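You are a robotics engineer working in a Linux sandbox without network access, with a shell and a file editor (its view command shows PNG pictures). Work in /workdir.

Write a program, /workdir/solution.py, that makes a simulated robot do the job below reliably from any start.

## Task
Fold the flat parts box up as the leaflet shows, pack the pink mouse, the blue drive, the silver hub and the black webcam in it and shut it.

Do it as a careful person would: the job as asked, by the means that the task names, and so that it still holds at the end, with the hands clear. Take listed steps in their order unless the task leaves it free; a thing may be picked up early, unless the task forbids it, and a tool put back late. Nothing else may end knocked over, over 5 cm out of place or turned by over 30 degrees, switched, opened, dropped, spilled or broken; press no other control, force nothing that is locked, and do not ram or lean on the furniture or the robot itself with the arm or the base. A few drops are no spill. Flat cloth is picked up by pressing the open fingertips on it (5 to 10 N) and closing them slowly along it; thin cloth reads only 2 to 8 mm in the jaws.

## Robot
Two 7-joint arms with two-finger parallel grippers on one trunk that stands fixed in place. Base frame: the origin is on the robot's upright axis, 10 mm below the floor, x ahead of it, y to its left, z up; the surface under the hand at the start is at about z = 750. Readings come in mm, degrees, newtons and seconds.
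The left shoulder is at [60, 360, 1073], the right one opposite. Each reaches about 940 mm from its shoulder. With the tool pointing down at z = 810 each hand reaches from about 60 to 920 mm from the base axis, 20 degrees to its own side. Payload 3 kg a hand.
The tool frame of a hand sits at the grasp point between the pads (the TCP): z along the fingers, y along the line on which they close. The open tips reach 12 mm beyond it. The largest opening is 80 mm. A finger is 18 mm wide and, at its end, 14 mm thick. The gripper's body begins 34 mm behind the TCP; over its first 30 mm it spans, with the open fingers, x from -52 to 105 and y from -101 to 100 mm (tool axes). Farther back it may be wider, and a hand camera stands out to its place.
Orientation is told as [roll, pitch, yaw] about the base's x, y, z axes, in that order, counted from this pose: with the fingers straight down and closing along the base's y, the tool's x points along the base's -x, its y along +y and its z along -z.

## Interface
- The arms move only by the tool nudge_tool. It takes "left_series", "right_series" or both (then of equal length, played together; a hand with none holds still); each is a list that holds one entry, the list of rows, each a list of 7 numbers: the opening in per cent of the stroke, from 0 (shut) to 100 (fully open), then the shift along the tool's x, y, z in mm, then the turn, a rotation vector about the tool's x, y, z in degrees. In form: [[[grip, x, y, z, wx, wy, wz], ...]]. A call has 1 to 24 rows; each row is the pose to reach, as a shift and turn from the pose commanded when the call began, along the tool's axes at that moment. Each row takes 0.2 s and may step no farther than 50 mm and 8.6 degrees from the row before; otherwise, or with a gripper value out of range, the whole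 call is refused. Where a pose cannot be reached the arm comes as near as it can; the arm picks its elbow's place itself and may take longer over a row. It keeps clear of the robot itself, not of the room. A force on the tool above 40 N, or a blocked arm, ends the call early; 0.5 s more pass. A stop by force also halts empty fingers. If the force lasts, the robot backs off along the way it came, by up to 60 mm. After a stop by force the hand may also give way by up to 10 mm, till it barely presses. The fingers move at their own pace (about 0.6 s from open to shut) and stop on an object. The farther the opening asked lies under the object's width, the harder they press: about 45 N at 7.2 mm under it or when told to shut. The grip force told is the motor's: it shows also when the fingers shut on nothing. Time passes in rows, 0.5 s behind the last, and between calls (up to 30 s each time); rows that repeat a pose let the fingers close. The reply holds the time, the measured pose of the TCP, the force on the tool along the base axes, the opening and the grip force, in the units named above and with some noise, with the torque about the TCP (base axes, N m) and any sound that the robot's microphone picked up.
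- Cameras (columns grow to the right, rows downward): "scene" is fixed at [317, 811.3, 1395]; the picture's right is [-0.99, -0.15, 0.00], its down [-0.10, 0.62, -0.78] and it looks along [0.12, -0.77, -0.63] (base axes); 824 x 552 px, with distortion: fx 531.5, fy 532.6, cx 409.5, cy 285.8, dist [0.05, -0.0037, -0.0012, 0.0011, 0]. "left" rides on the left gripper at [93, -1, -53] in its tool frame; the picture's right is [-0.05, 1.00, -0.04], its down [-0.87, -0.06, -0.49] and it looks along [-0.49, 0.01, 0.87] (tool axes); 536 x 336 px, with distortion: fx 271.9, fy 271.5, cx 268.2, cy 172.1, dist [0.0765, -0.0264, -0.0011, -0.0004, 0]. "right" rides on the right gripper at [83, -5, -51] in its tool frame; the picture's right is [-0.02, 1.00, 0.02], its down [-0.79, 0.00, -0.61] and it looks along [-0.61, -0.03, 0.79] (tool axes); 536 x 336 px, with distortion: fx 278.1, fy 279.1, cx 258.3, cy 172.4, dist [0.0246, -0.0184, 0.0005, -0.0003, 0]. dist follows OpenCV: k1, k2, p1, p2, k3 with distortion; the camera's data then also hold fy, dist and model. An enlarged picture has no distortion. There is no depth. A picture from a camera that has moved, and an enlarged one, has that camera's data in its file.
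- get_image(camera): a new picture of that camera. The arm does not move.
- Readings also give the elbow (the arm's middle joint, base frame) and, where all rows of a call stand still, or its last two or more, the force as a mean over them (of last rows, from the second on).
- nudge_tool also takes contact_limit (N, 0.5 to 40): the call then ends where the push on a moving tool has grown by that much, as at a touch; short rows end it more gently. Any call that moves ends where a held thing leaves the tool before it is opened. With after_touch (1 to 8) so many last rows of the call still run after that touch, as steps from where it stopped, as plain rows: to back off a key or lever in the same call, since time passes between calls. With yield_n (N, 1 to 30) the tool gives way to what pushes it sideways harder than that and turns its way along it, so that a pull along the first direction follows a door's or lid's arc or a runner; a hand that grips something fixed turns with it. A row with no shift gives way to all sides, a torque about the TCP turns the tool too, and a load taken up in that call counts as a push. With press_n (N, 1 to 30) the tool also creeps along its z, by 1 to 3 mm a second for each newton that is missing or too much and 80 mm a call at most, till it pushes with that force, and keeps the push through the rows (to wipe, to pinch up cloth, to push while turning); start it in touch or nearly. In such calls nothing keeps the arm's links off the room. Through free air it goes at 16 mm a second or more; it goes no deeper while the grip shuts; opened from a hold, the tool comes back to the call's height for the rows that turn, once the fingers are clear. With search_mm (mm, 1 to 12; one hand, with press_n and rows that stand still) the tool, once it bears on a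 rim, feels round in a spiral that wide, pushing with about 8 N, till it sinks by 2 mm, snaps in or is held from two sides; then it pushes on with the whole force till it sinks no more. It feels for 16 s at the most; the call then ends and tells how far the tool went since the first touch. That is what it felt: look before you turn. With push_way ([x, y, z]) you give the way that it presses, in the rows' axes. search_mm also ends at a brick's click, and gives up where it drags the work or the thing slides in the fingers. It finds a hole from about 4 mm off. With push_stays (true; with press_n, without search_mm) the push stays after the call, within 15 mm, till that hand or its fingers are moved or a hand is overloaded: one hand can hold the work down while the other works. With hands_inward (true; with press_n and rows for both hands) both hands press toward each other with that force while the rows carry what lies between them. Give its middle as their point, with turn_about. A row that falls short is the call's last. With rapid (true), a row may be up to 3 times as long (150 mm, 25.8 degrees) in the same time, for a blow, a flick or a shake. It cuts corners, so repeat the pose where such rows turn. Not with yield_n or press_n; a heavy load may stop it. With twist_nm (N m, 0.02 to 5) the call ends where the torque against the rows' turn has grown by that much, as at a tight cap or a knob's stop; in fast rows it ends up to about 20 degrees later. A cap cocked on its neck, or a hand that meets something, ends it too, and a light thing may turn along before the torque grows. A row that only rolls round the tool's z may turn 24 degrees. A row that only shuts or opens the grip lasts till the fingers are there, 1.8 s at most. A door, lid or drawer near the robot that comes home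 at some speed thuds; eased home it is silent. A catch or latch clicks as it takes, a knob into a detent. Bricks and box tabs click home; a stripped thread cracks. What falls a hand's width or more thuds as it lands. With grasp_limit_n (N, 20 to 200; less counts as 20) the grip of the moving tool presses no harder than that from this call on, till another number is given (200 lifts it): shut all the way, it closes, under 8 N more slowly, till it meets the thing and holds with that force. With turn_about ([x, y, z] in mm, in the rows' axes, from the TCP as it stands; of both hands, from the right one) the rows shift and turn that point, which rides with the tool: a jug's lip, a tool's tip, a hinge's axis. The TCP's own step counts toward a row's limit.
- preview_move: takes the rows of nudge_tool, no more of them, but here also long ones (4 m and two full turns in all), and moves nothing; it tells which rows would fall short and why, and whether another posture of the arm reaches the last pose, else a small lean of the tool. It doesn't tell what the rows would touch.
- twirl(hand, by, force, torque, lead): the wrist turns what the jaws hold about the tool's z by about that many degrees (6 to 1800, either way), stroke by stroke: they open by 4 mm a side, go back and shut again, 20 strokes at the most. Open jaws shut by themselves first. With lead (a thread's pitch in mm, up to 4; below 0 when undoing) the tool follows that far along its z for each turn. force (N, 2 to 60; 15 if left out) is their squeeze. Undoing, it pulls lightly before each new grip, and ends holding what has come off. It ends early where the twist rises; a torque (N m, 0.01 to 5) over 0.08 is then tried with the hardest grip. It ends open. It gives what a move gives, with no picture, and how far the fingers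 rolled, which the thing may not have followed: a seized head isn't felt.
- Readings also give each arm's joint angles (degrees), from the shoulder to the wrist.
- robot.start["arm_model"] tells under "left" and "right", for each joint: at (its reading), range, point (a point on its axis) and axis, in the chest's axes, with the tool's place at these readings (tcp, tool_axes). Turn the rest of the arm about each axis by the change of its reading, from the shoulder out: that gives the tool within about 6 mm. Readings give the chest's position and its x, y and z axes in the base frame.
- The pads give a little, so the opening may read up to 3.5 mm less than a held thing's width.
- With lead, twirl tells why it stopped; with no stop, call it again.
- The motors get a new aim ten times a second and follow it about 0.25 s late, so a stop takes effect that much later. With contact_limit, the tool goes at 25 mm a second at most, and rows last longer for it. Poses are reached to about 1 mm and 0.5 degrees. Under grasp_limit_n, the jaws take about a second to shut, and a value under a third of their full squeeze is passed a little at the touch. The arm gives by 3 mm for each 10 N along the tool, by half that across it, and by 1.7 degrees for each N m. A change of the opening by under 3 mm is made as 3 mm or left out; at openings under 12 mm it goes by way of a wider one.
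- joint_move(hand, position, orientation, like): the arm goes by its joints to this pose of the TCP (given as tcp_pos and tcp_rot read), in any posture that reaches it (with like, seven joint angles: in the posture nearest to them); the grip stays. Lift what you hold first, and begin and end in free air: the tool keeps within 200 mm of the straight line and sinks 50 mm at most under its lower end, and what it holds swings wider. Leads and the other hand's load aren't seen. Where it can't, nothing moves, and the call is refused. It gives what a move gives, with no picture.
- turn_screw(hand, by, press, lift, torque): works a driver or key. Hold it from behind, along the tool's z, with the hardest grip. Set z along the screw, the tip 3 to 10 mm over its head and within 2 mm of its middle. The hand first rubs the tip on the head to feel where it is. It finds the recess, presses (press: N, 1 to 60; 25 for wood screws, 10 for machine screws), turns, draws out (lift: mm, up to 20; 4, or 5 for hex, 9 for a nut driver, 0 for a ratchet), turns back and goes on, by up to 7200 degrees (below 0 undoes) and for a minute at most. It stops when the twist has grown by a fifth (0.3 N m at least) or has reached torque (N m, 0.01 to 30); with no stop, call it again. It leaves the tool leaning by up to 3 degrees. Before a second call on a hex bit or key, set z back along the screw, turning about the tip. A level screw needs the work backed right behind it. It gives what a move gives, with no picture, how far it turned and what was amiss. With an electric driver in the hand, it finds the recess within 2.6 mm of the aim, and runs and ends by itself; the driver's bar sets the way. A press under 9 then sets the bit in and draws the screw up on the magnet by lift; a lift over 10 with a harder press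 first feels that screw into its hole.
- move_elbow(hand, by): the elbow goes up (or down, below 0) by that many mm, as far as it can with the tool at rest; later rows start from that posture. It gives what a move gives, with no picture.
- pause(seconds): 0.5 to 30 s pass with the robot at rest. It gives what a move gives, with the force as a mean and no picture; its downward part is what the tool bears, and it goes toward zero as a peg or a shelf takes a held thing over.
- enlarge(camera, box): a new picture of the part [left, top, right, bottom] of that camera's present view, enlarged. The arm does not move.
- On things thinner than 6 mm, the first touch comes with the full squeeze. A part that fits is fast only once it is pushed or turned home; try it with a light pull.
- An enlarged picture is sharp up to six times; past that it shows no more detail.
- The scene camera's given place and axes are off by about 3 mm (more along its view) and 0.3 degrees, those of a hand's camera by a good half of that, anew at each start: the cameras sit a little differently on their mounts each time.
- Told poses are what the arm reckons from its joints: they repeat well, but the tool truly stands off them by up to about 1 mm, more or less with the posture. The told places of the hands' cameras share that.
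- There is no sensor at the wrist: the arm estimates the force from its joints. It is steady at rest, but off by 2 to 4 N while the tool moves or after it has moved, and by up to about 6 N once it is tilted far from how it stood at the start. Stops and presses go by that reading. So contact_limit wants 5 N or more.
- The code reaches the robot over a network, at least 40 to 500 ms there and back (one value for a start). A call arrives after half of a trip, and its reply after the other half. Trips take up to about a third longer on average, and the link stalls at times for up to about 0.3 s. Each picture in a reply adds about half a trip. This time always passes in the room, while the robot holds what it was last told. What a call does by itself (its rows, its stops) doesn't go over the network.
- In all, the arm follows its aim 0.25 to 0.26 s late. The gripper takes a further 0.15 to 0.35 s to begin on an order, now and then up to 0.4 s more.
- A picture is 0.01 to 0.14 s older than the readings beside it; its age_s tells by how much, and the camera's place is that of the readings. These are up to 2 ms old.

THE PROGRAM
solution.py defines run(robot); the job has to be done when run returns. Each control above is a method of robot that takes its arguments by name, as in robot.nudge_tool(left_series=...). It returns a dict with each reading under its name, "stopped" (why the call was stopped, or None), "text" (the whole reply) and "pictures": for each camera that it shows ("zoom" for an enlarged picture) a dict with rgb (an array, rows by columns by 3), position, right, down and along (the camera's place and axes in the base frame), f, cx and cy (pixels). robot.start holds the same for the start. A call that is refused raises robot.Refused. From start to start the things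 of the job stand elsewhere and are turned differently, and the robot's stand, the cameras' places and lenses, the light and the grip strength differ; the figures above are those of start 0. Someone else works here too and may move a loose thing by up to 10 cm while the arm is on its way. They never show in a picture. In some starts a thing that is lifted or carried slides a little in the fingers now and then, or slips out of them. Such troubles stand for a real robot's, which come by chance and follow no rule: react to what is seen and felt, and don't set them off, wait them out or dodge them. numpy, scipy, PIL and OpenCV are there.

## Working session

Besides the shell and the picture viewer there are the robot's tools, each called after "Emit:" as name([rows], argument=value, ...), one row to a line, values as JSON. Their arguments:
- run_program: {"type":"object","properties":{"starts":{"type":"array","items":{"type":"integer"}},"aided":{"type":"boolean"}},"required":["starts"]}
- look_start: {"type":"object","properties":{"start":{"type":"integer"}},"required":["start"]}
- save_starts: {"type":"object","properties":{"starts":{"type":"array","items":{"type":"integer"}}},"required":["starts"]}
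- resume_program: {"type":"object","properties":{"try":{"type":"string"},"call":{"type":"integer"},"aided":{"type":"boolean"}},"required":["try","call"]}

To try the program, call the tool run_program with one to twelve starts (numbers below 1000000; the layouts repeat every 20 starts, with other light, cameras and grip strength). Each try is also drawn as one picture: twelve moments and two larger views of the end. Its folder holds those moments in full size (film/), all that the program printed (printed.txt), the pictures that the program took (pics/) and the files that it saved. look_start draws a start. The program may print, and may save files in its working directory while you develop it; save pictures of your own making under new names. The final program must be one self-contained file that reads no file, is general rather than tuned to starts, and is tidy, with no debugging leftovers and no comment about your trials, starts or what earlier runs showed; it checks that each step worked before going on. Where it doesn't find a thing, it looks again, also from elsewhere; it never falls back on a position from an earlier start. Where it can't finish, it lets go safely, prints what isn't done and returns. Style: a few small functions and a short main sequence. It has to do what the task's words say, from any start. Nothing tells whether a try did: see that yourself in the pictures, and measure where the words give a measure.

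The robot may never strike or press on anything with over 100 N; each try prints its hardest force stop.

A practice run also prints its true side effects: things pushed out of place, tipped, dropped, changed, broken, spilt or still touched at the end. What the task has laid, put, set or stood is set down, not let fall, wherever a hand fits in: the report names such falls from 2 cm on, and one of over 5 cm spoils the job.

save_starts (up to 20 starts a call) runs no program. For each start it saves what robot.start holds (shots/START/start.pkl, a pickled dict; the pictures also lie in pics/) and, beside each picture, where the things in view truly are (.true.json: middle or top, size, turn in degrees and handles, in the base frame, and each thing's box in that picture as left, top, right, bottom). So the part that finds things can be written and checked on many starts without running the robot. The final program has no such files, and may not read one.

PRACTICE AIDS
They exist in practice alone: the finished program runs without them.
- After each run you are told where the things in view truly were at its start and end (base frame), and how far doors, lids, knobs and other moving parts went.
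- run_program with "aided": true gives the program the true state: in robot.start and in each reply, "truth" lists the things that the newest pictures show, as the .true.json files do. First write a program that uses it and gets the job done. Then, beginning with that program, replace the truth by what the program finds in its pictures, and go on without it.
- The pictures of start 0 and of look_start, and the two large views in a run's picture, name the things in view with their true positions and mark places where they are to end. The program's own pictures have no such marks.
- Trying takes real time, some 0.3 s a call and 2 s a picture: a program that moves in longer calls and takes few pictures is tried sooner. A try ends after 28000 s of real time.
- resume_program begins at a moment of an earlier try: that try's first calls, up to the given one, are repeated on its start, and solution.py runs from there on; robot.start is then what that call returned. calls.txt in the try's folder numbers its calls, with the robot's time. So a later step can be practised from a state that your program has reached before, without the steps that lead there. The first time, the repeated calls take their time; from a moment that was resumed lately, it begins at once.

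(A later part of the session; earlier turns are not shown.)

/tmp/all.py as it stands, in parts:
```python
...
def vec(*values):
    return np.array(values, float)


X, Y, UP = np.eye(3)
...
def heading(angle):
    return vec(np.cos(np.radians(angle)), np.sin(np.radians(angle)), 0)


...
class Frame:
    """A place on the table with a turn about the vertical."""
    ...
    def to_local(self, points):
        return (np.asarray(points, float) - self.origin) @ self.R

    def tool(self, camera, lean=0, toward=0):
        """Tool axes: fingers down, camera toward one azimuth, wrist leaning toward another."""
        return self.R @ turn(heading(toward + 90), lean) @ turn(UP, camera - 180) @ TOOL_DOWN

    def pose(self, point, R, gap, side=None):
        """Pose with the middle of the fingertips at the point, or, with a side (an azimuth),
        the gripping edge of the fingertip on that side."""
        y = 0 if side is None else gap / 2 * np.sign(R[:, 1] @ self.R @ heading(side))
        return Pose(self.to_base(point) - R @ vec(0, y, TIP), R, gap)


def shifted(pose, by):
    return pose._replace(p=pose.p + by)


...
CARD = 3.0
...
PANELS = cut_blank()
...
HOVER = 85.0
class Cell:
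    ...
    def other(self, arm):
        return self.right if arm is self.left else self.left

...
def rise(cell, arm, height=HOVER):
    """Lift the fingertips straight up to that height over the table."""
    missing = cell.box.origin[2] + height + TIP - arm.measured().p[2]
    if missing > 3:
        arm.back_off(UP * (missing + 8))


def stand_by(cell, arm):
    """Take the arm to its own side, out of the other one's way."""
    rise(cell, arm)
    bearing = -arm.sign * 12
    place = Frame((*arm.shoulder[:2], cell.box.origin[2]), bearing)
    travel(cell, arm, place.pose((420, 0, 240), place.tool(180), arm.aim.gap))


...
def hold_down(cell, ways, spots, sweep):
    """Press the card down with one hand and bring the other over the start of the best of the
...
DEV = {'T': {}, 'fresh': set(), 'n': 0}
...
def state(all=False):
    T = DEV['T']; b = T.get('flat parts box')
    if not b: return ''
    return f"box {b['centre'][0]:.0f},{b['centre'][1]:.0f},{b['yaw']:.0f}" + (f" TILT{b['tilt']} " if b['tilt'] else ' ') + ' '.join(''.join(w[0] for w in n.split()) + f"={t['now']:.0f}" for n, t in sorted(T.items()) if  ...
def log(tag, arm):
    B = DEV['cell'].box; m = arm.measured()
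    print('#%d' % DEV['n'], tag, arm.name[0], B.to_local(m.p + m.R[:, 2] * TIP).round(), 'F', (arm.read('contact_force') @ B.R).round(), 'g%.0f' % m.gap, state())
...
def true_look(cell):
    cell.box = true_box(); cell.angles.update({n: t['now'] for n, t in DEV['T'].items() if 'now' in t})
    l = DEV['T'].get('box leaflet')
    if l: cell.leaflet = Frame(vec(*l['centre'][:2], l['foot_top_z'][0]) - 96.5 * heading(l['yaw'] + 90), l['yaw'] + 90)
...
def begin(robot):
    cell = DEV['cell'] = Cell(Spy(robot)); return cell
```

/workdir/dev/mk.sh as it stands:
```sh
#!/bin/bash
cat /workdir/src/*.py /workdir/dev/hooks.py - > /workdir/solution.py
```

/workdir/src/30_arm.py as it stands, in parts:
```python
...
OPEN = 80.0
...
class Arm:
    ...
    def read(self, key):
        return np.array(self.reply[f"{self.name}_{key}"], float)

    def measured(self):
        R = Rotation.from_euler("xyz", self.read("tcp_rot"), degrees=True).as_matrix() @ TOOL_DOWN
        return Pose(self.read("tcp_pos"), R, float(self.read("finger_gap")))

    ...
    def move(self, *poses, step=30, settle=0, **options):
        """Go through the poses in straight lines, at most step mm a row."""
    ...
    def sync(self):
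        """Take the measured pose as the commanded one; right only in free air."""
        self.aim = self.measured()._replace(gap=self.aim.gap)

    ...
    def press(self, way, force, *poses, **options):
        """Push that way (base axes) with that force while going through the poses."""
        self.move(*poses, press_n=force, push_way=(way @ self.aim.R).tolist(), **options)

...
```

Emit:
resume_program(try="014_start14", call=8, aided=true)

```text
start 14: the program ran to its end; ended at 95 s after 44 calls; force stops 0; side effects: sp box is still touched; sp box back is still touched; picture: runs/015_start14/film.png
truly, at the start (base frame, mm): flat parts box middle [458.0, 160.0, 745.0], turned -8.0 degrees; pink mouse middle [379.0, -285.0, 759.0], turned -151.0 degrees; flat parts box inside top [459.0, 162.0, 746.0], turned -8.0 degrees; blue drive middle [465.0, -179.0, 752.0], turned 73.0 degrees; silver hub middle [340.0, -162.0, 752.0], turned 83.0 degrees; black webcam middle [654.0, -156.0, 756.0], turned 141.0 degrees; box leaflet middle [772.0, 241.0, 876.0], turned -85.0 degrees; flat parts box right side middle [581.0, 143.0, 745.0], turned to 0.0 degrees (shut 90.0, open 0.0); flat parts box right back ear middle [596.0, 246.0, 745.0], turned to 0.0 degrees (shut 90.0, open 0.0); flat parts box right front ear middle [566.0, 37.0, 745.0], turned to -0.0 degrees (shut 90.0, open 0.0); flat parts box back wall middle [473.0, 263.0, 745.0], turned to -0.0 degrees (shut 90.0, open 0.0); flat parts box front wall middle [444.0, 57.0, 745.0], turned to -0.0 degrees (shut 90.0, open 0.0); flat parts box right lid wing middle [600.0, 348.0, 745.0], turned to 0.0 degrees (shut 90.0, open 0.0); flat parts box wall top middle [440.0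, 31.0, 745.0], turned to -0.0 degrees (shut 90.0, open 0.0); flat parts box inner wall middle [437.0, 6.0, 745.0], turned to 0.0 degrees (shut 90.0, open 0.0); flat parts box lid middle [487.0, 361.0, 745.0], turned to 0.0 degrees (shut 90.0, open 0.0)
truly, at the end (base frame, mm): flat parts box middle [463.0, 160.0, 745.0], turned -7.0 degrees; flat parts box inside top [464.0, 162.0, 746.0], turned -7.0 degrees; silver hub middle [340.0, -162.0, 752.0], turned 83.0 degrees; black webcam middle [654.0, -156.0, 756.0], turned 141.0 degrees; flat parts box back wall middle [476.0, 263.0, 745.0], turned to 0.0 degrees (shut 90.0, open 0.0); flat parts box left side middle [340.0, 175.0, 745.0], turned to 0.5 degrees (shut 90.0, open 0.0); flat parts box left front ear middle [327.0, 69.0, 745.0], turned to 0.0 degrees (shut 90.0, open 0.0); flat parts box right back ear middle [599.0, 248.0, 745.0], turned to 0.0 degrees (shut 90.0, open 0.0); flat parts box right side middle [587.0, 145.0, 745.0], turned to 0.0 degrees (shut 90.0, open 0.0); flat parts box front wall middle [450.0, 57.0, 745.0], turned to -0.0 degrees (shut 90.0, open 0.0); flat parts box wall top middle [447.0, 31.0, 745.0], turned to -0.0 degrees (shut 90.0, open 0.0); flat parts box lid middle [489.0, 362.0, 745.0], turned to -0.0 degrees (shut 90.0, open 0.0); flat parts box inner wall middle [444.0, 6.0, 745.0], turned to -0.0 degrees (shut 90.0, open 0.0); flat parts box left back ear middle [353.0, 278.0, 745.0], turned to 0.0 degrees (shut 90.0, open 0.0); flat parts box right lid wing middle [602.0, 350.0, 745.0], turned to 0.0 degrees (shut 90.0, open 0.0); flat parts box right front ear middle [573.0, 39.0, 745.0], turned to -0.0 degrees (shut 90.0, open 0.0)
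truly, parts that move: flat parts box right side turns from 90 (shut) to 0 (open) degrees: 0 at the start, 0 to 0 on the way, 0 at the end; flat parts box right back ear turns from 90 (shut) to 0 (open) degrees: 0 at the start, 0 to 0 on the way, 0 at the end; flat parts box right front ear turns from 90 (shut) to 0 (open) degrees: -0 at the start, -0 to -0 on the way, -0 at the end; flat parts box back wall turns from 90 (shut) to 0 (open) degrees: -0 at the start, -0 to -0 on the way, 0 at the end; flat parts box front wall turns from 90 (shut) to 0 (open) degrees: -0 at the start, -0 to -0 on the way, -0 at the end; flat parts box right lid wing turns from 90 (shut) to 0 (open) degrees: 0 at the start, 0 to 0 on the way, 0 at the end; flat parts box wall top turns from 90 (shut) to 0 (open) degrees: -0 at the start, -0 to -0 on the way, -0 at the end; flat parts box inner wall turns from 90 (shut) to 0 (open) degrees: 0 at the start, 0 to 0 on the way, -0 at the end
2.7 8 0.3 sunk 3.7 [-142.   -50.1   10. ] [-3.4 -0.5  0.8] [-2.1 -1.7  0. ] 0.3 [460.0, 160.0, 745.0] [510.2, 220.1, 760.8] [-1.7, -1.1, 23.3]
2.7 12 0.3 sunk 3.3 [-140.7  -51.8    6.9] [-3.7 -1.1  2.9] [-11.4  -2.7  -3.7] 7.0 [463.0, 160.0, 745.0] [511.8, 220.4, 760.9] [1.5, 0.1, 23.6]
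0 8 0.3 sunk 5.6 [-131.9  -50.4   11.3] [-5.2 -1.2  2.6] [-4.2  0.6 -0.4] 0.3 [463.0, 160.0, 745.0] [511.9, 220.5, 760.9] [1.0, 0.6, 24.0]
0 12 0.3 sunk 5.6 [-110.2  -50.3   11.6] [-3.3 -1.   0.9] [-1.7 -0.6 -2. ] 0.0 [463.0, 160.0, 745.0] [511.9, 220.6, 760.9] [1.1, 0.8, 24.7]
6 8 0.3 sunk 4.3 [-134.3  -50.    11. ] [-3.  -1.6  1.7] [-2.5  0.7 -2.4] 0.0 [462.0, 160.0, 745.0] [511.8, 220.6, 760.9] [0.9, 0.8, 24.5]
6 12 0.3 sunk 4.1 [-134.9  -50.1   11.2] [-4.  -1.   2.8] [-1.4 -1.2 -1.5] -0.0 [463.0, 160.0, 745.0] [512.1, 220.6, 760.9] [2.0, 0.7, 23.7]
2.7 12 1.5 sunk 3.4 [-139.7  -50.4    6.4] [-4.8 -2.5  3. ] [-10.1  -0.6  -3.7] 6.3 [464.0, 160.0, 745.0] [512.7, 220.7, 760.6] [3.1, 0.0, 23.7]
-1 12 0.3 sunk 6.9 [-116.5  -50.3   13. ] [-4.4 -3.1  0.7] [-1.6  0.7 -0.3] 0.5 [463.0, 160.0, 745.0] [512.5, 220.7, 760.6] [2.0, 0.5, 24.4]
```

```bash
cd /workdir && cat > src/60_fold.py <<'E'
# ---------------------------------------------------------------- folding

FLOOR_SPOTS = list(product((-40, 0, 40), (-55, -25, 25, 62)))
LID_SPOTS = list(product((-35, 0, 35), (145, 175, 205, 235, 260)))
FLAT_SPOTS = list(product((-40, 0, 40), (-150, -105, -50, 0, 55, 105, 160)))


class Crease:
    """Poses for the finger that folds a flat panel up; the other finger stays over the card."""

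    def __init__(self, box, name, width, station, flip):
        self.box, self.panel, self.width = box, PANELS[name], width
        self.out = heading(self.panel.outward)
        self.origin = self.out * self.panel.hinge + np.abs(self.out[[1, 0, 2]]) * station
        self.R = box.tool(self.panel.outward + flip, 2.7, self.panel.outward)

    def at(self, out, height):
        return self.box.pose(self.origin + self.out * out + UP * height, self.R, OPEN,
                             self.panel.outward)

    def arc(self, angle, radius):
        """The fingertip on the panel's outer face when that stands at this angle."""
        cos, sin, _ = heading(angle)
        return self.at(radius * cos + CARD / 2 * sin, radius * sin + CARD / 2 * (1 - cos))


def lift_edge(arm, crease, rise_to=55):
    """Set the finger on the table beside the panel's edge, push on the edge and take it up."""
    inward = -crease.box.R @ crease.out
    arm.move(crease.at(crease.width + 6, 8), step=20)
    arm.move(crease.at(crease.width + 6, -2.5), step=3, settle=1)
    sunk = arm.measured().p[2] - arm.aim.p[2]
    arm.move(shifted(arm.aim, UP * (sunk - 0.8) + inward * 3))
    start = crease.arc(0, crease.width).p
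    arm.press(inward, 13, *[shifted(arm.aim, crease.arc(angle, crease.width).p - start)
                            for angle in [0] * 10 + list(np.linspace(2, rise_to, 14))])
    arm.sync()
    log('lifted %.1f' % sunk, arm)


def fold_panel(cell, name, width, stations, spots, angle):
    """Lift a flat panel off the table and bend it over to that angle; it springs part way back."""
    radius = width - 10
    options = [(arm, Crease(cell.box, name, width, station, flip))
               for arm, station, flip in product(cell.arms, stations, (90, -90))]
    ways = [(arm, [crease.at(width + 8, 0), crease.arc(90, radius), crease.arc(angle, radius),
                   crease.at(30, 50)], 0) for arm, crease in options]
    sweep = [{name: a} for a in np.linspace(60, angle, 6)]
    arm, crease = options[hold_down(cell, ways, spots, sweep)]
    lift_edge(arm, crease)
    arm.move(*[crease.arc(a, radius) for a in np.linspace(90, angle, 9)], step=5, settle=1)
    log('bent', arm)
    arm.move(*[crease.arc(a, radius + 3) for a in np.linspace(angle - 10, 60, 5)],
             crease.at(30, HOVER), step=20)
    arm.sync()
    log(' off', arm)
    stand_by(cell, arm)
    rise(cell, cell.other(arm))


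def fold_ear(cell, name):
    """Sweep the shut fingers round the end of a standing side to bend its ear well inward."""
    sign = vec(1 if "right" in name else -1, 1 if "back" in name else -1, 1)
    track = sign * [(140, 113, 22), (90, 115, 22), (72, 95, 22), (76, 60, 22),
                    (66, 90, 22), (66, 112, 40)]
    ways = [(arm, [cell.box.pose(point, cell.box.tool(camera), 0) for point in track], 0)
            for arm, camera in product(cell.arms, range(0, 360, 90))]
    arm, poses, _ = ways[hold_down(cell, ways, FLAT_SPOTS, [{name: a} for a in (60, 90, 120, 150)])]
    arm.move(poses[0], step=20)
    arm.move(*poses[1:4], step=8)
    log('ear', arm)
    arm.move(*poses[4:], step=20)
    stand_by(cell, arm)
    log(' off', arm)
    rise(cell, cell.other(arm))


E
dev/mk.sh <<'E'
def run(robot):
    cell = begin(robot); true_look(cell)
    for n in ('left side', 'right side'):
        fold_panel(cell, n, 45, (-50, 0, 50), FLOOR_SPOTS, 138); true_look(cell)
    for n in ('left back ear', 'right back ear', 'left front ear', 'right front ear'):
        fold_ear(cell, n); true_look(cell)
    for a in cell.arms: stand_by(cell, a)
    cell.robot.get_image(camera='scene'); print(DEV['n'], state(True))
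E
```

```text
(no output)
```

Emit:
run_program(starts=[14], aided=true)

```text
start 14: the program crashed; ended at 90 s after 32 calls; force stops 0; side effects: sp box is still touched; sp box front is still touched; picture: runs/016_start14/film.png
truly, at the start (base frame, mm): flat parts box middle [458.0, 160.0, 745.0], turned -8.0 degrees; pink mouse middle [379.0, -285.0, 759.0], turned -151.0 degrees; flat parts box inside top [459.0, 162.0, 746.0], turned -8.0 degrees; blue drive middle [465.0, -179.0, 752.0], turned 73.0 degrees; silver hub middle [340.0, -162.0, 752.0], turned 83.0 degrees; black webcam middle [654.0, -156.0, 756.0], turned 141.0 degrees; box leaflet middle [772.0, 241.0, 876.0], turned -85.0 degrees; flat parts box right side middle [581.0, 143.0, 745.0], turned to 0.0 degrees (shut 90.0, open 0.0); flat parts box right back ear middle [596.0, 246.0, 745.0], turned to 0.0 degrees (shut 90.0, open 0.0); flat parts box right front ear middle [566.0, 37.0, 745.0], turned to -0.0 degrees (shut 90.0, open 0.0); flat parts box back wall middle [473.0, 263.0, 745.0], turned to -0.0 degrees (shut 90.0, open 0.0); flat parts box front wall middle [444.0, 57.0, 745.0], turned to -0.0 degrees (shut 90.0, open 0.0); flat parts box right lid wing middle [600.0, 348.0, 745.0], turned to 0.0 degrees (shut 90.0, open 0.0); flat parts box wall top middle [440.0, 31.0, 745.0], turned to -0.0 degrees (shut 90.0, open 0.0); flat parts box inner wall middle [437.0, 6.0, 745.0], turned to 0.0 degrees (shut 90.0, open 0.0); flat parts box lid middle [487.0, 361.0, 745.0], turned to 0.0 degrees (shut 90.0, open 0.0)
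truly, at the end (base frame, mm): flat parts box middle [461.0, 161.0, 745.0], turned -7.0 degrees; pink mouse middle [379.0, -285.0, 759.0], turned -151.0 degrees; flat parts box inside top [461.0, 163.0, 746.0], turned -7.0 degrees; blue drive middle [465.0, -179.0, 752.0], turned 73.0 degrees; silver hub middle [340.0, -162.0, 752.0], turned 83.0 degrees; black webcam middle [654.0, -156.0, 756.0], turned 141.0 degrees; flat parts box front wall middle [448.0, 57.0, 745.0], turned to -0.0 degrees (shut 90.0, open 0.0); flat parts box wall top middle [445.0, 32.0, 745.0], turned to 0.0 degrees (shut 90.0, open 0.0); flat parts box right side middle [584.0, 146.0, 745.0], turned to 0.0 degrees (shut 90.0, open 0.0); flat parts box right front ear middle [571.0, 40.0, 745.0], turned to 0.0 degrees (shut 90.0, open 0.0); flat parts box inner wall middle [442.0, 6.0, 745.0], turned to -0.0 degrees (shut 90.0, open 0.0); flat parts box back wall middle [473.0, 264.0, 745.0], turned to 0.0 degrees (shut 90.0, open 0.0); flat parts box left side middle [337.0, 176.0, 745.0], turned to 0.1 degrees (shut 90.0, open 0.0); flat parts box left front ear middle [325.0, 70.0, 745.0], turned to 0.0 degrees (shut 90.0, open 0.0); flat parts box right back ear middle [596.0, 249.0, 745.0], turned to 0.9 degrees (shut 90.0, open 0.0); flat parts box left back ear middle [350.0, 279.0, 745.0], turned to 0.0 degrees (shut 90.0, open 0.0)
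truly, parts that move: flat parts box right side turns from 90 (shut) to 0 (open) degrees: 0 at the start, 0 to 0 on the way, 0 at the end; flat parts box right back ear turns from 90 (shut) to 0 (open) degrees: 0 at the start, 0 to 0.9 on the way, 0.9 at the end; flat parts box right front ear turns from 90 (shut) to 0 (open) degrees: -0 at the start, -0 to -0 on the way, 0 at the end; flat parts box back wall turns from 90 (shut) to 0 (open) degrees: -0 at the start, -0 to -0 on the way, 0 at the end; flat parts box front wall turns from 90 (shut) to 0 (open) degrees: -0 at the start, -0 to -0 on the way, -0 at the end; flat parts box right lid wing turns from 90 (shut) to 0 (open) degrees: 0 at the start, 0 to 0 on the way, 0 at the end; flat parts box wall top turns from 90 (shut) to 0 (open) degrees: -0 at the start, -0 to -0 on the way, 0 at the end; flat parts box inner wall turns from 90 (shut) to 0 (open) degrees: 0 at the start, 0 to 0 on the way, -0 at the end
plan r [-115.  -50.   14.] cam-90 | hold [41. 66. 17.] cam75 lean22 sw5 spare 20 2.3s
#11 lifted 3.6 r [-71. -49.  40.] F [-1. -1. -2.] g80 box 463,160,-7 
#12 bent r [-37. -51.  28.] F [-1. -2. -0.] g80 box 463,160,-7 
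#13  off r [-92. -51.  87.] F [ 0. -2. -1.] g80 box 463,160,-7 
plan l [115.  50.  14.] cam90 | hold [-42. -59.  17.] cam-120 lean22 sw-35 spare 20 2.5s
#24 lifted 3.6 l [75. 50. 40.] F [ 2.  1. -1.] g80 box 460,161,-7 
#25 bent l [37. 50. 28.] F [2. 0. 1.] g80 box 460,161,-7 
#26  off l [92. 50. 87.] F [ 2.  1. -0.] g80 box 460,161,-7 
plan r [-140.  113.   34.] cam90 | hold [ 43. -53.  17.] cam-45 lean22 sw5 spare 6 3.3s
Traceback (most recent call last):
  File "solution.py", line 591, in run
    fold_ear(cell, n); true_look(cell)
    ~~~~~~~~^^^^^^^^^
  File "solution.py", line 528, in fold_ear
    arm, poses, _ = ways[hold_down(cell, ways, FLAT_SPOTS, [{name: a} for a in (60, 90, 120, 150)])]
                         ~~~~~~~~~^^^^^^^^^^^^^^^^^^^^^^^^^^^^^^^^^^^^^^^^^^^^^^^^^^^^^^^^^^^^^^^^^
  File "solution.py", line 457, in hold_down
    travel(cell, arm, hovering(cell, poses[0]))
    ~~~~~~^^^^^^^^^^^^^^^^^^^^^^^^^^^^^^^^^^^^^
  File "solution.py", line 377, in travel
    raise Trouble(f"the {arm.name} arm has no clear way")
<run_path>.Trouble: the right arm has no clear way
```

```bash
cd /workdir && dev/mk.sh <<'E'
def run(robot):
    cell = begin(robot); true_look(cell); arm = cell.right
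    cell.box = Frame((458.38, 160.1, 743.48), -7.91)
    crease = Crease(cell.box, 'left side', 45, -50, 90)
    inward = -crease.box.R @ crease.out
    def show(tag):
        m = arm.measured()
        print(tag, cell.box.to_local(m.p + m.R @ vec(0, 40 * np.sign(m.R[:, 1] @ -inward), 12)), 'e', (m.p - arm.aim.p) @ cell.box.R, 'F', arm.read('contact_force') @ cell.box.R, 'g', m.gap, DEV['T']['left side']['now'], DEV['T']['flat parts box']['centre'], DEV['T']['flat parts box']['yaw'])
    for inter in (3, 6):
        arm.move(crease.at(51, 8), step=20)
        arm.move(crease.at(51, 0.3), step=3, settle=1); show('down')
        for a in (0, 3, 6, 10, 15, 20, 25, 30, 40, 50):
            arm.move(shifted(crease.arc(a, 45 - inter), UP * .3), step=2); show(a)
            if a > 5 and DEV['T']['left side']['now'] < 2: break
        arm.move(crease.at(60, 30))
E
```

```text
(no output)
```

Emit:
resume_program(try="014_start14", call=8, aided=true)

```text
start 14: the program crashed; ended at 41 s after 20 calls; force stops 1, the hardest at 40 N; side effects: sp box is still touched; sp box back is still touched; picture: runs/017_start14/film.png
truly, at the start (base frame, mm): flat parts box middle [458.0, 160.0, 745.0], turned -8.0 degrees; pink mouse middle [379.0, -285.0, 759.0], turned -151.0 degrees; flat parts box inside top [459.0, 162.0, 746.0], turned -8.0 degrees; blue drive middle [465.0, -179.0, 752.0], turned 73.0 degrees; silver hub middle [340.0, -162.0, 752.0], turned 83.0 degrees; black webcam middle [654.0, -156.0, 756.0], turned 141.0 degrees; box leaflet middle [772.0, 241.0, 876.0], turned -85.0 degrees; flat parts box right side middle [581.0, 143.0, 745.0], turned to 0.0 degrees (shut 90.0, open 0.0); flat parts box right back ear middle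 [596.0, 246.0, 745.0], turned to 0.0 degrees (shut 90.0, open 0.0); flat parts box right front ear middle [566.0, 37.0, 745.0], turned to -0.0 degrees (shut 90.0, open 0.0); flat parts box back wall middle [473.0, 263.0, 745.0], turned to -0.0 degrees (shut 90.0, open 0.0); flat parts box front wall middle [444.0, 57.0, 745.0], turned to -0.0 degrees (shut 90.0, open 0.0); flat parts box right lid wing middle [600.0, 348.0, 745.0], turned to 0.0 degrees (shut 90.0, open 0.0); flat parts box wall top middle [440.0, 31.0, 745.0], turned to -0.0 degrees (shut 90.0, open 0.0); flat parts box inner wall middle [437.0, 6.0, 745.0], turned to 0.0 degrees (shut 90.0, open 0.0); flat parts box lid middle [487.0, 361.0, 745.0], turned to 0.0 degrees (shut 90.0, open 0.0)
truly, at the end (base frame, mm): flat parts box middle [462.0, 160.0, 745.0], turned -7.0 degrees; pink mouse middle [379.0, -285.0, 759.0], turned -151.0 degrees; flat parts box inside top [462.0, 162.0, 746.0], turned -7.0 degrees; silver hub middle [340.0, -162.0, 752.0], turned 83.0 degrees; black webcam middle [654.0, -156.0, 756.0], turned 141.0 degrees; flat parts box back wall middle [475.0, 264.0, 745.0], turned to 0.0 degrees (shut 90.0, open 0.0); flat parts box left side middle [339.0, 176.0, 745.0], turned to 0.1 degrees (shut 90.0, open 0.0); flat parts box left front ear middle [326.0, 70.0, 745.0], turned to -0.0 degrees (shut 90.0, open 0.0); flat parts box right back ear middle [598.0, 247.0, 745.0], turned to 1.2 degrees (shut 90.0, open 0.0); flat parts box right side middle [585.0, 145.0, 745.0], turned to 0.0 degrees (shut 90.0, open 0.0); flat parts box front wall middle [449.0, 57.0, 745.0], turned to 0.0 degrees (shut 90.0, open 0.0); flat parts box wall top middle [446.0, 31.0, 745.0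], turned to -0.0 degrees (shut 90.0, open 0.0); flat parts box lid middle [488.0, 362.0, 745.0], turned to -0.0 degrees (shut 90.0, open 0.0); flat parts box inner wall middle [442.0, 6.0, 745.0], turned to -0.0 degrees (shut 90.0, open 0.0); flat parts box left back ear middle [352.0, 279.0, 745.0], turned to 0.3 degrees (shut 90.0, open 0.0); flat parts box right lid wing middle [602.0, 350.0, 745.0], turned to 0.0 degrees (shut 90.0, open 0.0)
truly, parts that move: flat parts box right side turns from 90 (shut) to 0 (open) degrees: 0 at the start, 0 to 0 on the way, 0 at the end; flat parts box right back ear turns from 90 (shut) to 0 (open) degrees: 0 at the start, 0 to 1.2 on the way, 1.2 at the end; flat parts box right front ear turns from 90 (shut) to 0 (open) degrees: -0 at the start, -0 to -0 on the way, 0 at the end; flat parts box back wall turns from 90 (shut) to 0 (open) degrees: -0 at the start, -0 to 0.8 on the way, 0 at the end; flat parts box front wall turns from 90 (shut) to 0 (open) degrees: -0 at the start, -0 to -0 on the way, 0 at the end; flat parts box right lid wing turns from 90 (shut) to 0 (open) degrees: 0 at the start, 0 to 0 on the way, 0 at the end; flat parts box wall top turns from 90 (shut) to 0 (open) degrees: -0 at the start, -0 to -0 on the way, -0 at the end; flat parts box inner wall turns from 90 (shut) to 0 (open) degrees: 0 at the start, 0 to 0 on the way, -0 at the end
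down [-152.6  -50.3    1.7] e [-0.  -0.2  1.3] F [-3.2 -1.6  1.1] g 79.9 0.0 [459.0, 160.0, 745.0] -8.0
0 [-145.2  -49.8    1.7] e [-1.6  0.2  1.2] F [-7.3 -0.9  1.2] g 79.9 -0.0 [460.0, 160.0, 745.0] -8.0
3 [-144.9  -50.     2.4] e [-1.4 -0.1 -0.1] F [-5.4 -0.6 -2.1] g 79.9 0.8 [460.0, 160.0, 745.0] -8.0
6 [-144.6  -50.4    3.8] e [-1.2 -0.5 -0.8] F [-4.6  0.3 -1.1] g 79.9 2.6 [460.0, 160.0, 745.0] -8.0
10 [-143.1  -50.4    7.6] e [-0.  -0.4  0. ] F [-1.1  1.2 -0.9] g 79.9 1.2 [460.0, 160.0, 745.0] -8.0
down [-152.7  -50.1    1.7] e [-0.2  0.   1.2] F [-3.2 -2.8  1.6] g 79.9 1.2 [460.0, 160.0, 745.0] -8.0
0 [-144.1  -50.4    1.5] e [-3.5 -0.3  0.9] F [-9.4 -1.4  3.2] g 79.9 1.2 [460.0, 160.0, 745.0] -8.0
3 [-143.1  -50.9    1.7] e [-2.5 -0.8 -0.8] F [-7.6  0.1  0.1] g 79.9 1.3 [461.0, 160.0, 745.0] -8.0
6 [-143.   -51.     2.6] e [-2.5 -0.8 -1.8] F [-7.8 -1.7 -1.4] g 79.9 2.6 [461.0, 160.0, 745.0] -8.0
10 [-142.2  -51.1    5.1] e [-2.1 -0.9 -1.9] F [-8.1 -1.  -2. ] g 79.9 5.7 [461.0, 160.0, 745.0] -8.0
15 [-142.   -51.4    7.9] e [-2.4 -1.3 -2.5] F [-8.  -1.5 -3.7] g 79.9 9.2 [462.0, 160.0, 745.0] -8.0
20 [-141.3  -51.3   11. ] e [-2.6 -1.1 -2.7] F [-9.3 -3.8 -4. ] g 79.9 10.9 [462.0, 160.0, 746.0] -7.0
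   #20 stopped in row 2 (left hand): the force on the tool passed its limit at 40 N (the readings are from after the stop); the commanded pose is now the measured one
Traceback (most recent call last):
  File "solution.py", line 598, in run
    arm.move(shifted(crease.arc(a, 45 - inter), UP * .3), step=2); show(a)
    ~~~~~~~~^^^^^^^^^^^^^^^^^^^^^^^^^^^^^^^^^^^^^^^^^^^^^^^^^^^^^
  File "solution.py", line 272, in move
    self.check()
    ~~~~~~~~~~^^
  File "solution.py", line 278, in check
    raise Trouble(f"the {self.name} arm: {problem}")
<run_path>.Trouble: the right arm: stopped in row 2 (left hand): the force on the tool passed its limit at 40 N (the readings are from after the stop); the commanded pose is now the measured one
```

```bash
cd /workdir && ls runs/017_start14/film runs/017_start14/pics; python3 -c "
import cv2
im=cv2.imread('runs/017_start14/film.png'); print(im.shape); h=im.shape[0]
cv2.imwrite('pics/m.png', im[int(h*0.58):])"
```

```text
runs/017_start14/film:
00_19s.png
01_19s.png
02_22s.png
03_22s.png
04_28s.png
05_28s.png
06_34s.png
07_34s.png
08_40s.png
09_40s.png
10_41s.png
11_41s.png

runs/017_start14/pics:
014_left.json
014_left.png
015_right.json
015_right.png
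016_scene.json
016_scene.png
(1000, 1280, 3)
```

View /workdir/pics/m.png

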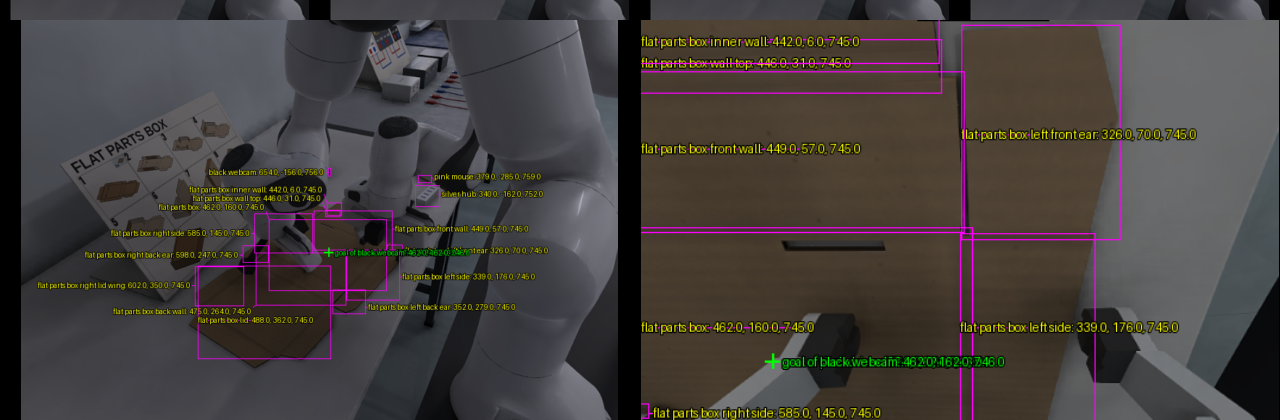

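```bash
cd /workdir && sed -i 's/^FLOOR_SPOTS = .*/FLOOR_SPOTS = list(product((-40, -15, 15, 40), (-36, 0, 36)))/' src/60_fold.py && dev/mk.sh <<'E'
def run(robot):
    cell = begin(robot); true_look(cell)
    for n in ('left side', 'right side'):
        fold_panel(cell, n, 45, (-66, 0, 66), FLOOR_SPOTS, 138); true_look(cell)
    for a in cell.arms: stand_by(cell, a)
    cell.robot.get_image(camera='scene'); print(DEV['n'], state(True))
E
```

```text
(no output)
```

Emit:
run_program(starts=[14], aided=true)

```text
start 14: the program ran to its end; ended at 79 s after 32 calls; force stops 0; side effects: none; picture: runs/018_start14/film.png
truly, at the start (base frame, mm): flat parts box middle [458.0, 160.0, 745.0], turned -8.0 degrees; pink mouse middle [379.0, -285.0, 759.0], turned -151.0 degrees; flat parts box inside top [459.0, 162.0, 746.0], turned -8.0 degrees; blue drive middle [465.0, -179.0, 752.0], turned 73.0 degrees; silver hub middle [340.0, -162.0, 752.0], turned 83.0 degrees; black webcam middle [654.0, -156.0, 756.0], turned 141.0 degrees; box leaflet middle [772.0, 241.0, 876.0], turned -85.0 degrees; flat parts box right side middle [581.0, 143.0, 745.0], turned to 0.0 degrees (shut 90.0, open 0.0); flat parts box right back ear middle [596.0, 246.0, 745.0], turned to 0.0 degrees (shut 90.0, open 0.0); flat parts box right front ear middle [566.0, 37.0, 745.0], turned to -0.0 degrees (shut 90.0, open 0.0); flat parts box back wall middle [473.0, 263.0, 745.0], turned to -0.0 degrees (shut 90.0, open 0.0); flat parts box front wall middle [444.0, 57.0, 745.0], turned to -0.0 degrees (shut 90.0, open 0.0); flat parts box right lid wing middle [600.0, 348.0, 745.0], turned to 0.0 degrees (shut 90.0, open 0.0); flat parts box wall top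 middle [440.0, 31.0, 745.0], turned to -0.0 degrees (shut 90.0, open 0.0); flat parts box inner wall middle [437.0, 6.0, 745.0], turned to 0.0 degrees (shut 90.0, open 0.0); flat parts box lid middle [487.0, 361.0, 745.0], turned to 0.0 degrees (shut 90.0, open 0.0)
truly, at the end (base frame, mm): flat parts box middle [462.0, 160.0, 745.0], turned -7.0 degrees; pink mouse middle [379.0, -285.0, 759.0], turned -151.0 degrees; flat parts box inside top [462.0, 162.0, 746.0], turned -7.0 degrees; blue drive middle [465.0, -179.0, 752.0], turned 73.0 degrees; silver hub middle [340.0, -162.0, 752.0], turned 83.0 degrees; black webcam middle [654.0, -156.0, 756.0], turned 141.0 degrees; flat parts box lid flap middle [498.0, 456.0, 745.0], turned to 0.0 degrees (shut 90.0, open 0.0); flat parts box lid middle [486.0, 362.0, 745.0], turned to 0.0 degrees (shut 90.0, open 0.0); flat parts box left lid wing middle [373.0, 379.0, 745.0], turned to 0.0 degrees (shut 90.0, open 0.0); flat parts box right lid wing middle [600.0, 351.0, 745.0], turned to 0.0 degrees (shut 90.0, open 0.0); flat parts box back wall middle [474.0, 264.0, 745.0], turned to -0.0 degrees (shut 90.0, open 0.0); flat parts box left back ear middle [351.0, 278.0, 745.0], turned to 0.0 degrees (shut 90.0, open 0.0); flat parts box right back ear middle [597.0, 248.0, 745.0], turned to 0.0 degrees (shut 90.0, open 0.0); flat parts box left side middle [339.0, 175.0, 745.0], turned to 0.0 degrees (shut 90.0, open 0.0); box leaflet middle [772.0, 241.0, 876.0], turned -85.0 degrees; flat parts box right side middle [585.0, 146.0, 745.0], turned to 0.0 degrees (shut 90.0, open 0.0)
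truly, parts that move: flat parts box right side turns from 90 (shut) to 0 (open) degrees: 0 at the start, 0 to 0 on the way, 0 at the end; flat parts box right back ear turns from 90 (shut) to 0 (open) degrees: 0 at the start, 0 to 0 on the way, 0 at the end; flat parts box right front ear turns from 90 (shut) to 0 (open) degrees: -0 at the start, -0 to -0 on the way, 0 at the end; flat parts box back wall turns from 90 (shut) to 0 (open) degrees: -0 at the start, -0 to -0 on the way, -0 at the end; flat parts box front wall turns from 90 (shut) to 0 (open) degrees: -0 at the start, -0 to -0 on the way, 0 at the end; flat parts box right lid wing turns from 90 (shut) to 0 (open) degrees: 0 at the start, 0 to 0 on the way, 0 at the end; flat parts box wall top turns from 90 (shut) to 0 (open) degrees: -0 at the start, -0 to -0 on the way, -0 at the end; flat parts box inner wall turns from 90 (shut) to 0 (open) degrees: 0 at the start, 0 to 0 on the way, -0 at the end
plan r [-115.  -66.   14.] cam-90 | hold [42. 40. 17.] cam60 lean22 sw5 spare 20 2.3s
#11 lifted 3.6 r [-68. -66.  40.] F [-1. -0. -1.] g80 box 463,159,-7 
#12 bent r [-37. -66.  28.] F [-4.  0. -0.] g80 box 463,159,-7 
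#13  off r [-91. -66.  87.] F [-3. -2. -1.] g80 box 463,159,-7 
plan l [115.  66.  14.] cam90 | hold [-42. -40.  17.] cam-120 lean22 sw-35 spare 17 2.4s
#24 lifted 3.2 l [75. 66. 39.] F [3. 1. 0.] g80 box 462,161,-7 
#25 bent l [37. 66. 28.] F [3. 1. 0.] g80 box 462,161,-7 
#26  off l [91. 66. 87.] F [ 2. -0. -1.] g80 box 462,161,-7 
32 box 462,160,-7 bw=-0 f=0 fw=0 iw=-0 lbe=0 lfe=0 ls=0 lw=0 l=0 rbe=0 rfe=0 rs=0 rw=0 wt=-0
```

```bash
cd /workdir && dev/mk.sh <<'E'
def run(robot):
    cell = begin(robot); true_look(cell); arm = cell.right
    cell.box = Frame((458.38, 160.1, 743.48), -7.91)
    crease = Crease(cell.box, 'left side', 45, -66, 90)
    inward = -crease.box.R @ crease.out
    def show(tag):
        m = arm.measured()
        print(tag, cell.box.to_local(m.p + m.R @ vec(0, 40 * np.sign(m.R[:, 1] @ -inward), 12)), 'e', (m.p - arm.aim.p) @ cell.box.R, 'F', arm.read('contact_force') @ cell.box.R, 'T', np.round(100 * arm.read('ft_torque') @ cell.box.R), 'L', arm.reply['left_contact_force'], DEV['T']['left side']['now'], DEV['T']['left side']['pivot'], DEV['T']['flat parts box']['tilt'])
    for inter in (7,):
        arm.move(crease.at(51, 8), step=20)
        arm.move(crease.at(51, 0.3), step=3, settle=1); show('down')
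        for a in (0, 3, 6, 10, 15, 20, 25, 30, 35, 40, 50, 60):
            arm.move(shifted(crease.arc(a, 45 - inter), UP * .3), step=2, settle=2); show(a)
            if a in (0, 10, 20, 30): cell.robot.enlarge(camera='right', box=[330, 190, 450, 290])
            if a > 9 and DEV['T']['left side']['now'] < 2: break
        arm.move(crease.at(60, 30)); show('off')
E
```

```text
(no output)
```

Emit:
resume_program(try="018_start14", call=8, aided=true)

```text
start 14: the program ran to its end; ended at 33 s after 16 calls; force stops 0; side effects: sp box is still touched; picture: runs/019_start14/film.png
truly, at the start (base frame, mm): flat parts box middle [458.0, 160.0, 745.0], turned -8.0 degrees; pink mouse middle [379.0, -285.0, 759.0], turned -151.0 degrees; flat parts box inside top [459.0, 162.0, 746.0], turned -8.0 degrees; blue drive middle [465.0, -179.0, 752.0], turned 73.0 degrees; silver hub middle [340.0, -162.0, 752.0], turned 83.0 degrees; black webcam middle [654.0, -156.0, 756.0], turned 141.0 degrees; box leaflet middle [772.0, 241.0, 876.0], turned -85.0 degrees; flat parts box right side middle [581.0, 143.0, 745.0], turned to 0.0 degrees (shut 90.0, open 0.0); flat parts box right back ear middle [596.0, 246.0, 745.0], turned to 0.0 degrees (shut 90.0, open 0.0); flat parts box right front ear middle [566.0, 37.0, 745.0], turned to -0.0 degrees (shut 90.0, open 0.0); flat parts box back wall middle [473.0, 263.0, 745.0], turned to -0.0 degrees (shut 90.0, open 0.0); flat parts box front wall middle [444.0, 57.0, 745.0], turned to -0.0 degrees (shut 90.0, open 0.0); flat parts box right lid wing middle [600.0, 348.0, 745.0], turned to 0.0 degrees (shut 90.0, open 0.0); flat parts box wall top middle [440.0, 31.0, 745.0], turned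 to -0.0 degrees (shut 90.0, open 0.0); flat parts box inner wall middle [437.0, 6.0, 745.0], turned to 0.0 degrees (shut 90.0, open 0.0); flat parts box lid middle [487.0, 361.0, 745.0], turned to 0.0 degrees (shut 90.0, open 0.0)
truly, at the end (base frame, mm): flat parts box middle [463.0, 160.0, 745.0], turned -7.0 degrees; pink mouse middle [379.0, -285.0, 759.0], turned -151.0 degrees; flat parts box inside top [463.0, 161.0, 746.0], turned -7.0 degrees; blue drive middle [465.0, -179.0, 752.0], turned 73.0 degrees; silver hub middle [340.0, -162.0, 752.0], turned 83.0 degrees; flat parts box left front ear middle [326.0, 70.0, 745.0], turned to 0.0 degrees (shut 90.0, open 0.0); flat parts box left side middle [340.0, 176.0, 745.0], turned to -0.0 degrees (shut 90.0, open 0.0); flat parts box back wall middle [476.0, 263.0, 745.0], turned to 0.0 degrees (shut 90.0, open 0.0); flat parts box right side middle [586.0, 144.0, 745.0], turned to 0.0 degrees (shut 90.0, open 0.0); flat parts box right back ear middle [599.0, 246.0, 745.0], turned to 0.0 degrees (shut 90.0, open 0.0); flat parts box front wall middle [449.0, 56.0, 745.0], turned to 0.0 degrees (shut 90.0, open 0.0); flat parts box wall top middle [446.0, 31.0, 745.0], turned to -0.0 degrees (shut 90.0, open 0.0); flat parts box inner wall middle [443.0, 5.0, 745.0], turned to -0.0 degrees (shut 90.0, open 0.0); flat parts box lid middle [489.0, 361.0, 745.0], turned to -0.0 degrees (shut 90.0, open 0.0); flat parts box right front ear middle [572.0, 38.0, 745.0], turned to 0.0 degrees (shut 90.0, open 0.0); flat parts box left back ear middle [353.0, 279.0, 745.0], turned to 0.0 degrees (shut 90.0, open 0.0)
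truly, parts that move: flat parts box right side turns from 90 (shut) to 0 (open) degrees: 0 at the start, 0 to 0 on the way, 0 at the end; flat parts box right back ear turns from 90 (shut) to 0 (open) degrees: 0 at the start, 0 to 0 on the way, 0 at the end; flat parts box right front ear turns from 90 (shut) to 0 (open) degrees: -0 at the start, -0 to -0 on the way, 0 at the end; flat parts box back wall turns from 90 (shut) to 0 (open) degrees: -0 at the start, -0 to -0 on the way, 0 at the end; flat parts box front wall turns from 90 (shut) to 0 (open) degrees: -0 at the start, -0 to -0 on the way, 0 at the end; flat parts box right lid wing turns from 90 (shut) to 0 (open) degrees: 0 at the start, 0 to 0 on the way, 0 at the end; flat parts box wall top turns from 90 (shut) to 0 (open) degrees: -0 at the start, -0 to -0 on the way, -0 at the end; flat parts box inner wall turns from 90 (shut) to 0 (open) degrees: 0 at the start, 0 to 0 on the way, -0 at the end
down [-152.2  -65.6    1.6] e [0.4 0.6 1.1] F [-1.  -0.6  2.7] T [-11. -12.   9.] L [-6.2, 2.3, 24.8] 0.0 [359.0, 174.0, 745.0] 0
0 [-143.3  -66.2    1.5] e [-3.7  0.2  0.7] F [-11.2  -0.5   4.1] T [-29.   4.  20.] L [-4.7, 1.5, 25.9] -0.0 [360.0, 174.0, 745.0] 0
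3 [-141.8  -66.4    1.6] e [-2.1 -0.  -0.9] F [-10.2  -2.8  -0.8] T [ -7. -11.  11.] L [-1.9, 1.3, 24.8] 0.1 [361.0, 173.0, 745.0] 0
6 [-141.6  -66.6    3.5] e [-2.1 -0.3 -1. ] F [-8.5 -2.8 -1.2] T [ 14. -16.   2.] L [-1.5, 1.3, 24.8] 2.4 [362.0, 173.0, 745.0] 0
10 [-141.1  -66.5    5.2] e [-1.8 -0.2 -1.9] F [-8.7 -0.8 -1.9] T [ -4. -31. -13.] L [-0.8, 1.2, 24.5] 4.7 [362.0, 173.0, 745.0] 0
15 [-140.7  -66.8    8.3] e [-2.1 -0.5 -2. ] F [-7.1 -1.4 -4.3] T [ 4. -9.  8.] L [-0.2, 0.9, 24.3] 8.6 [362.0, 173.0, 745.0] 0
20 [-137.2  -65.6   13.5] e [0.5 0.6 0.1] F [-1.  -2.5 -0.4] T [43. -9. -2.] L [-0.3, 1.0, 24.4] -0.0 [362.0, 173.0, 745.0] 0
off [-160.7  -66.    30.2] e [0.8 0.1 0.2] F [-0.8  0.8 -0.6] T [-16.   1.   3.] L [-0.1, 1.2, 24.2] -0.0 [362.0, 173.0, 745.0] 0
```

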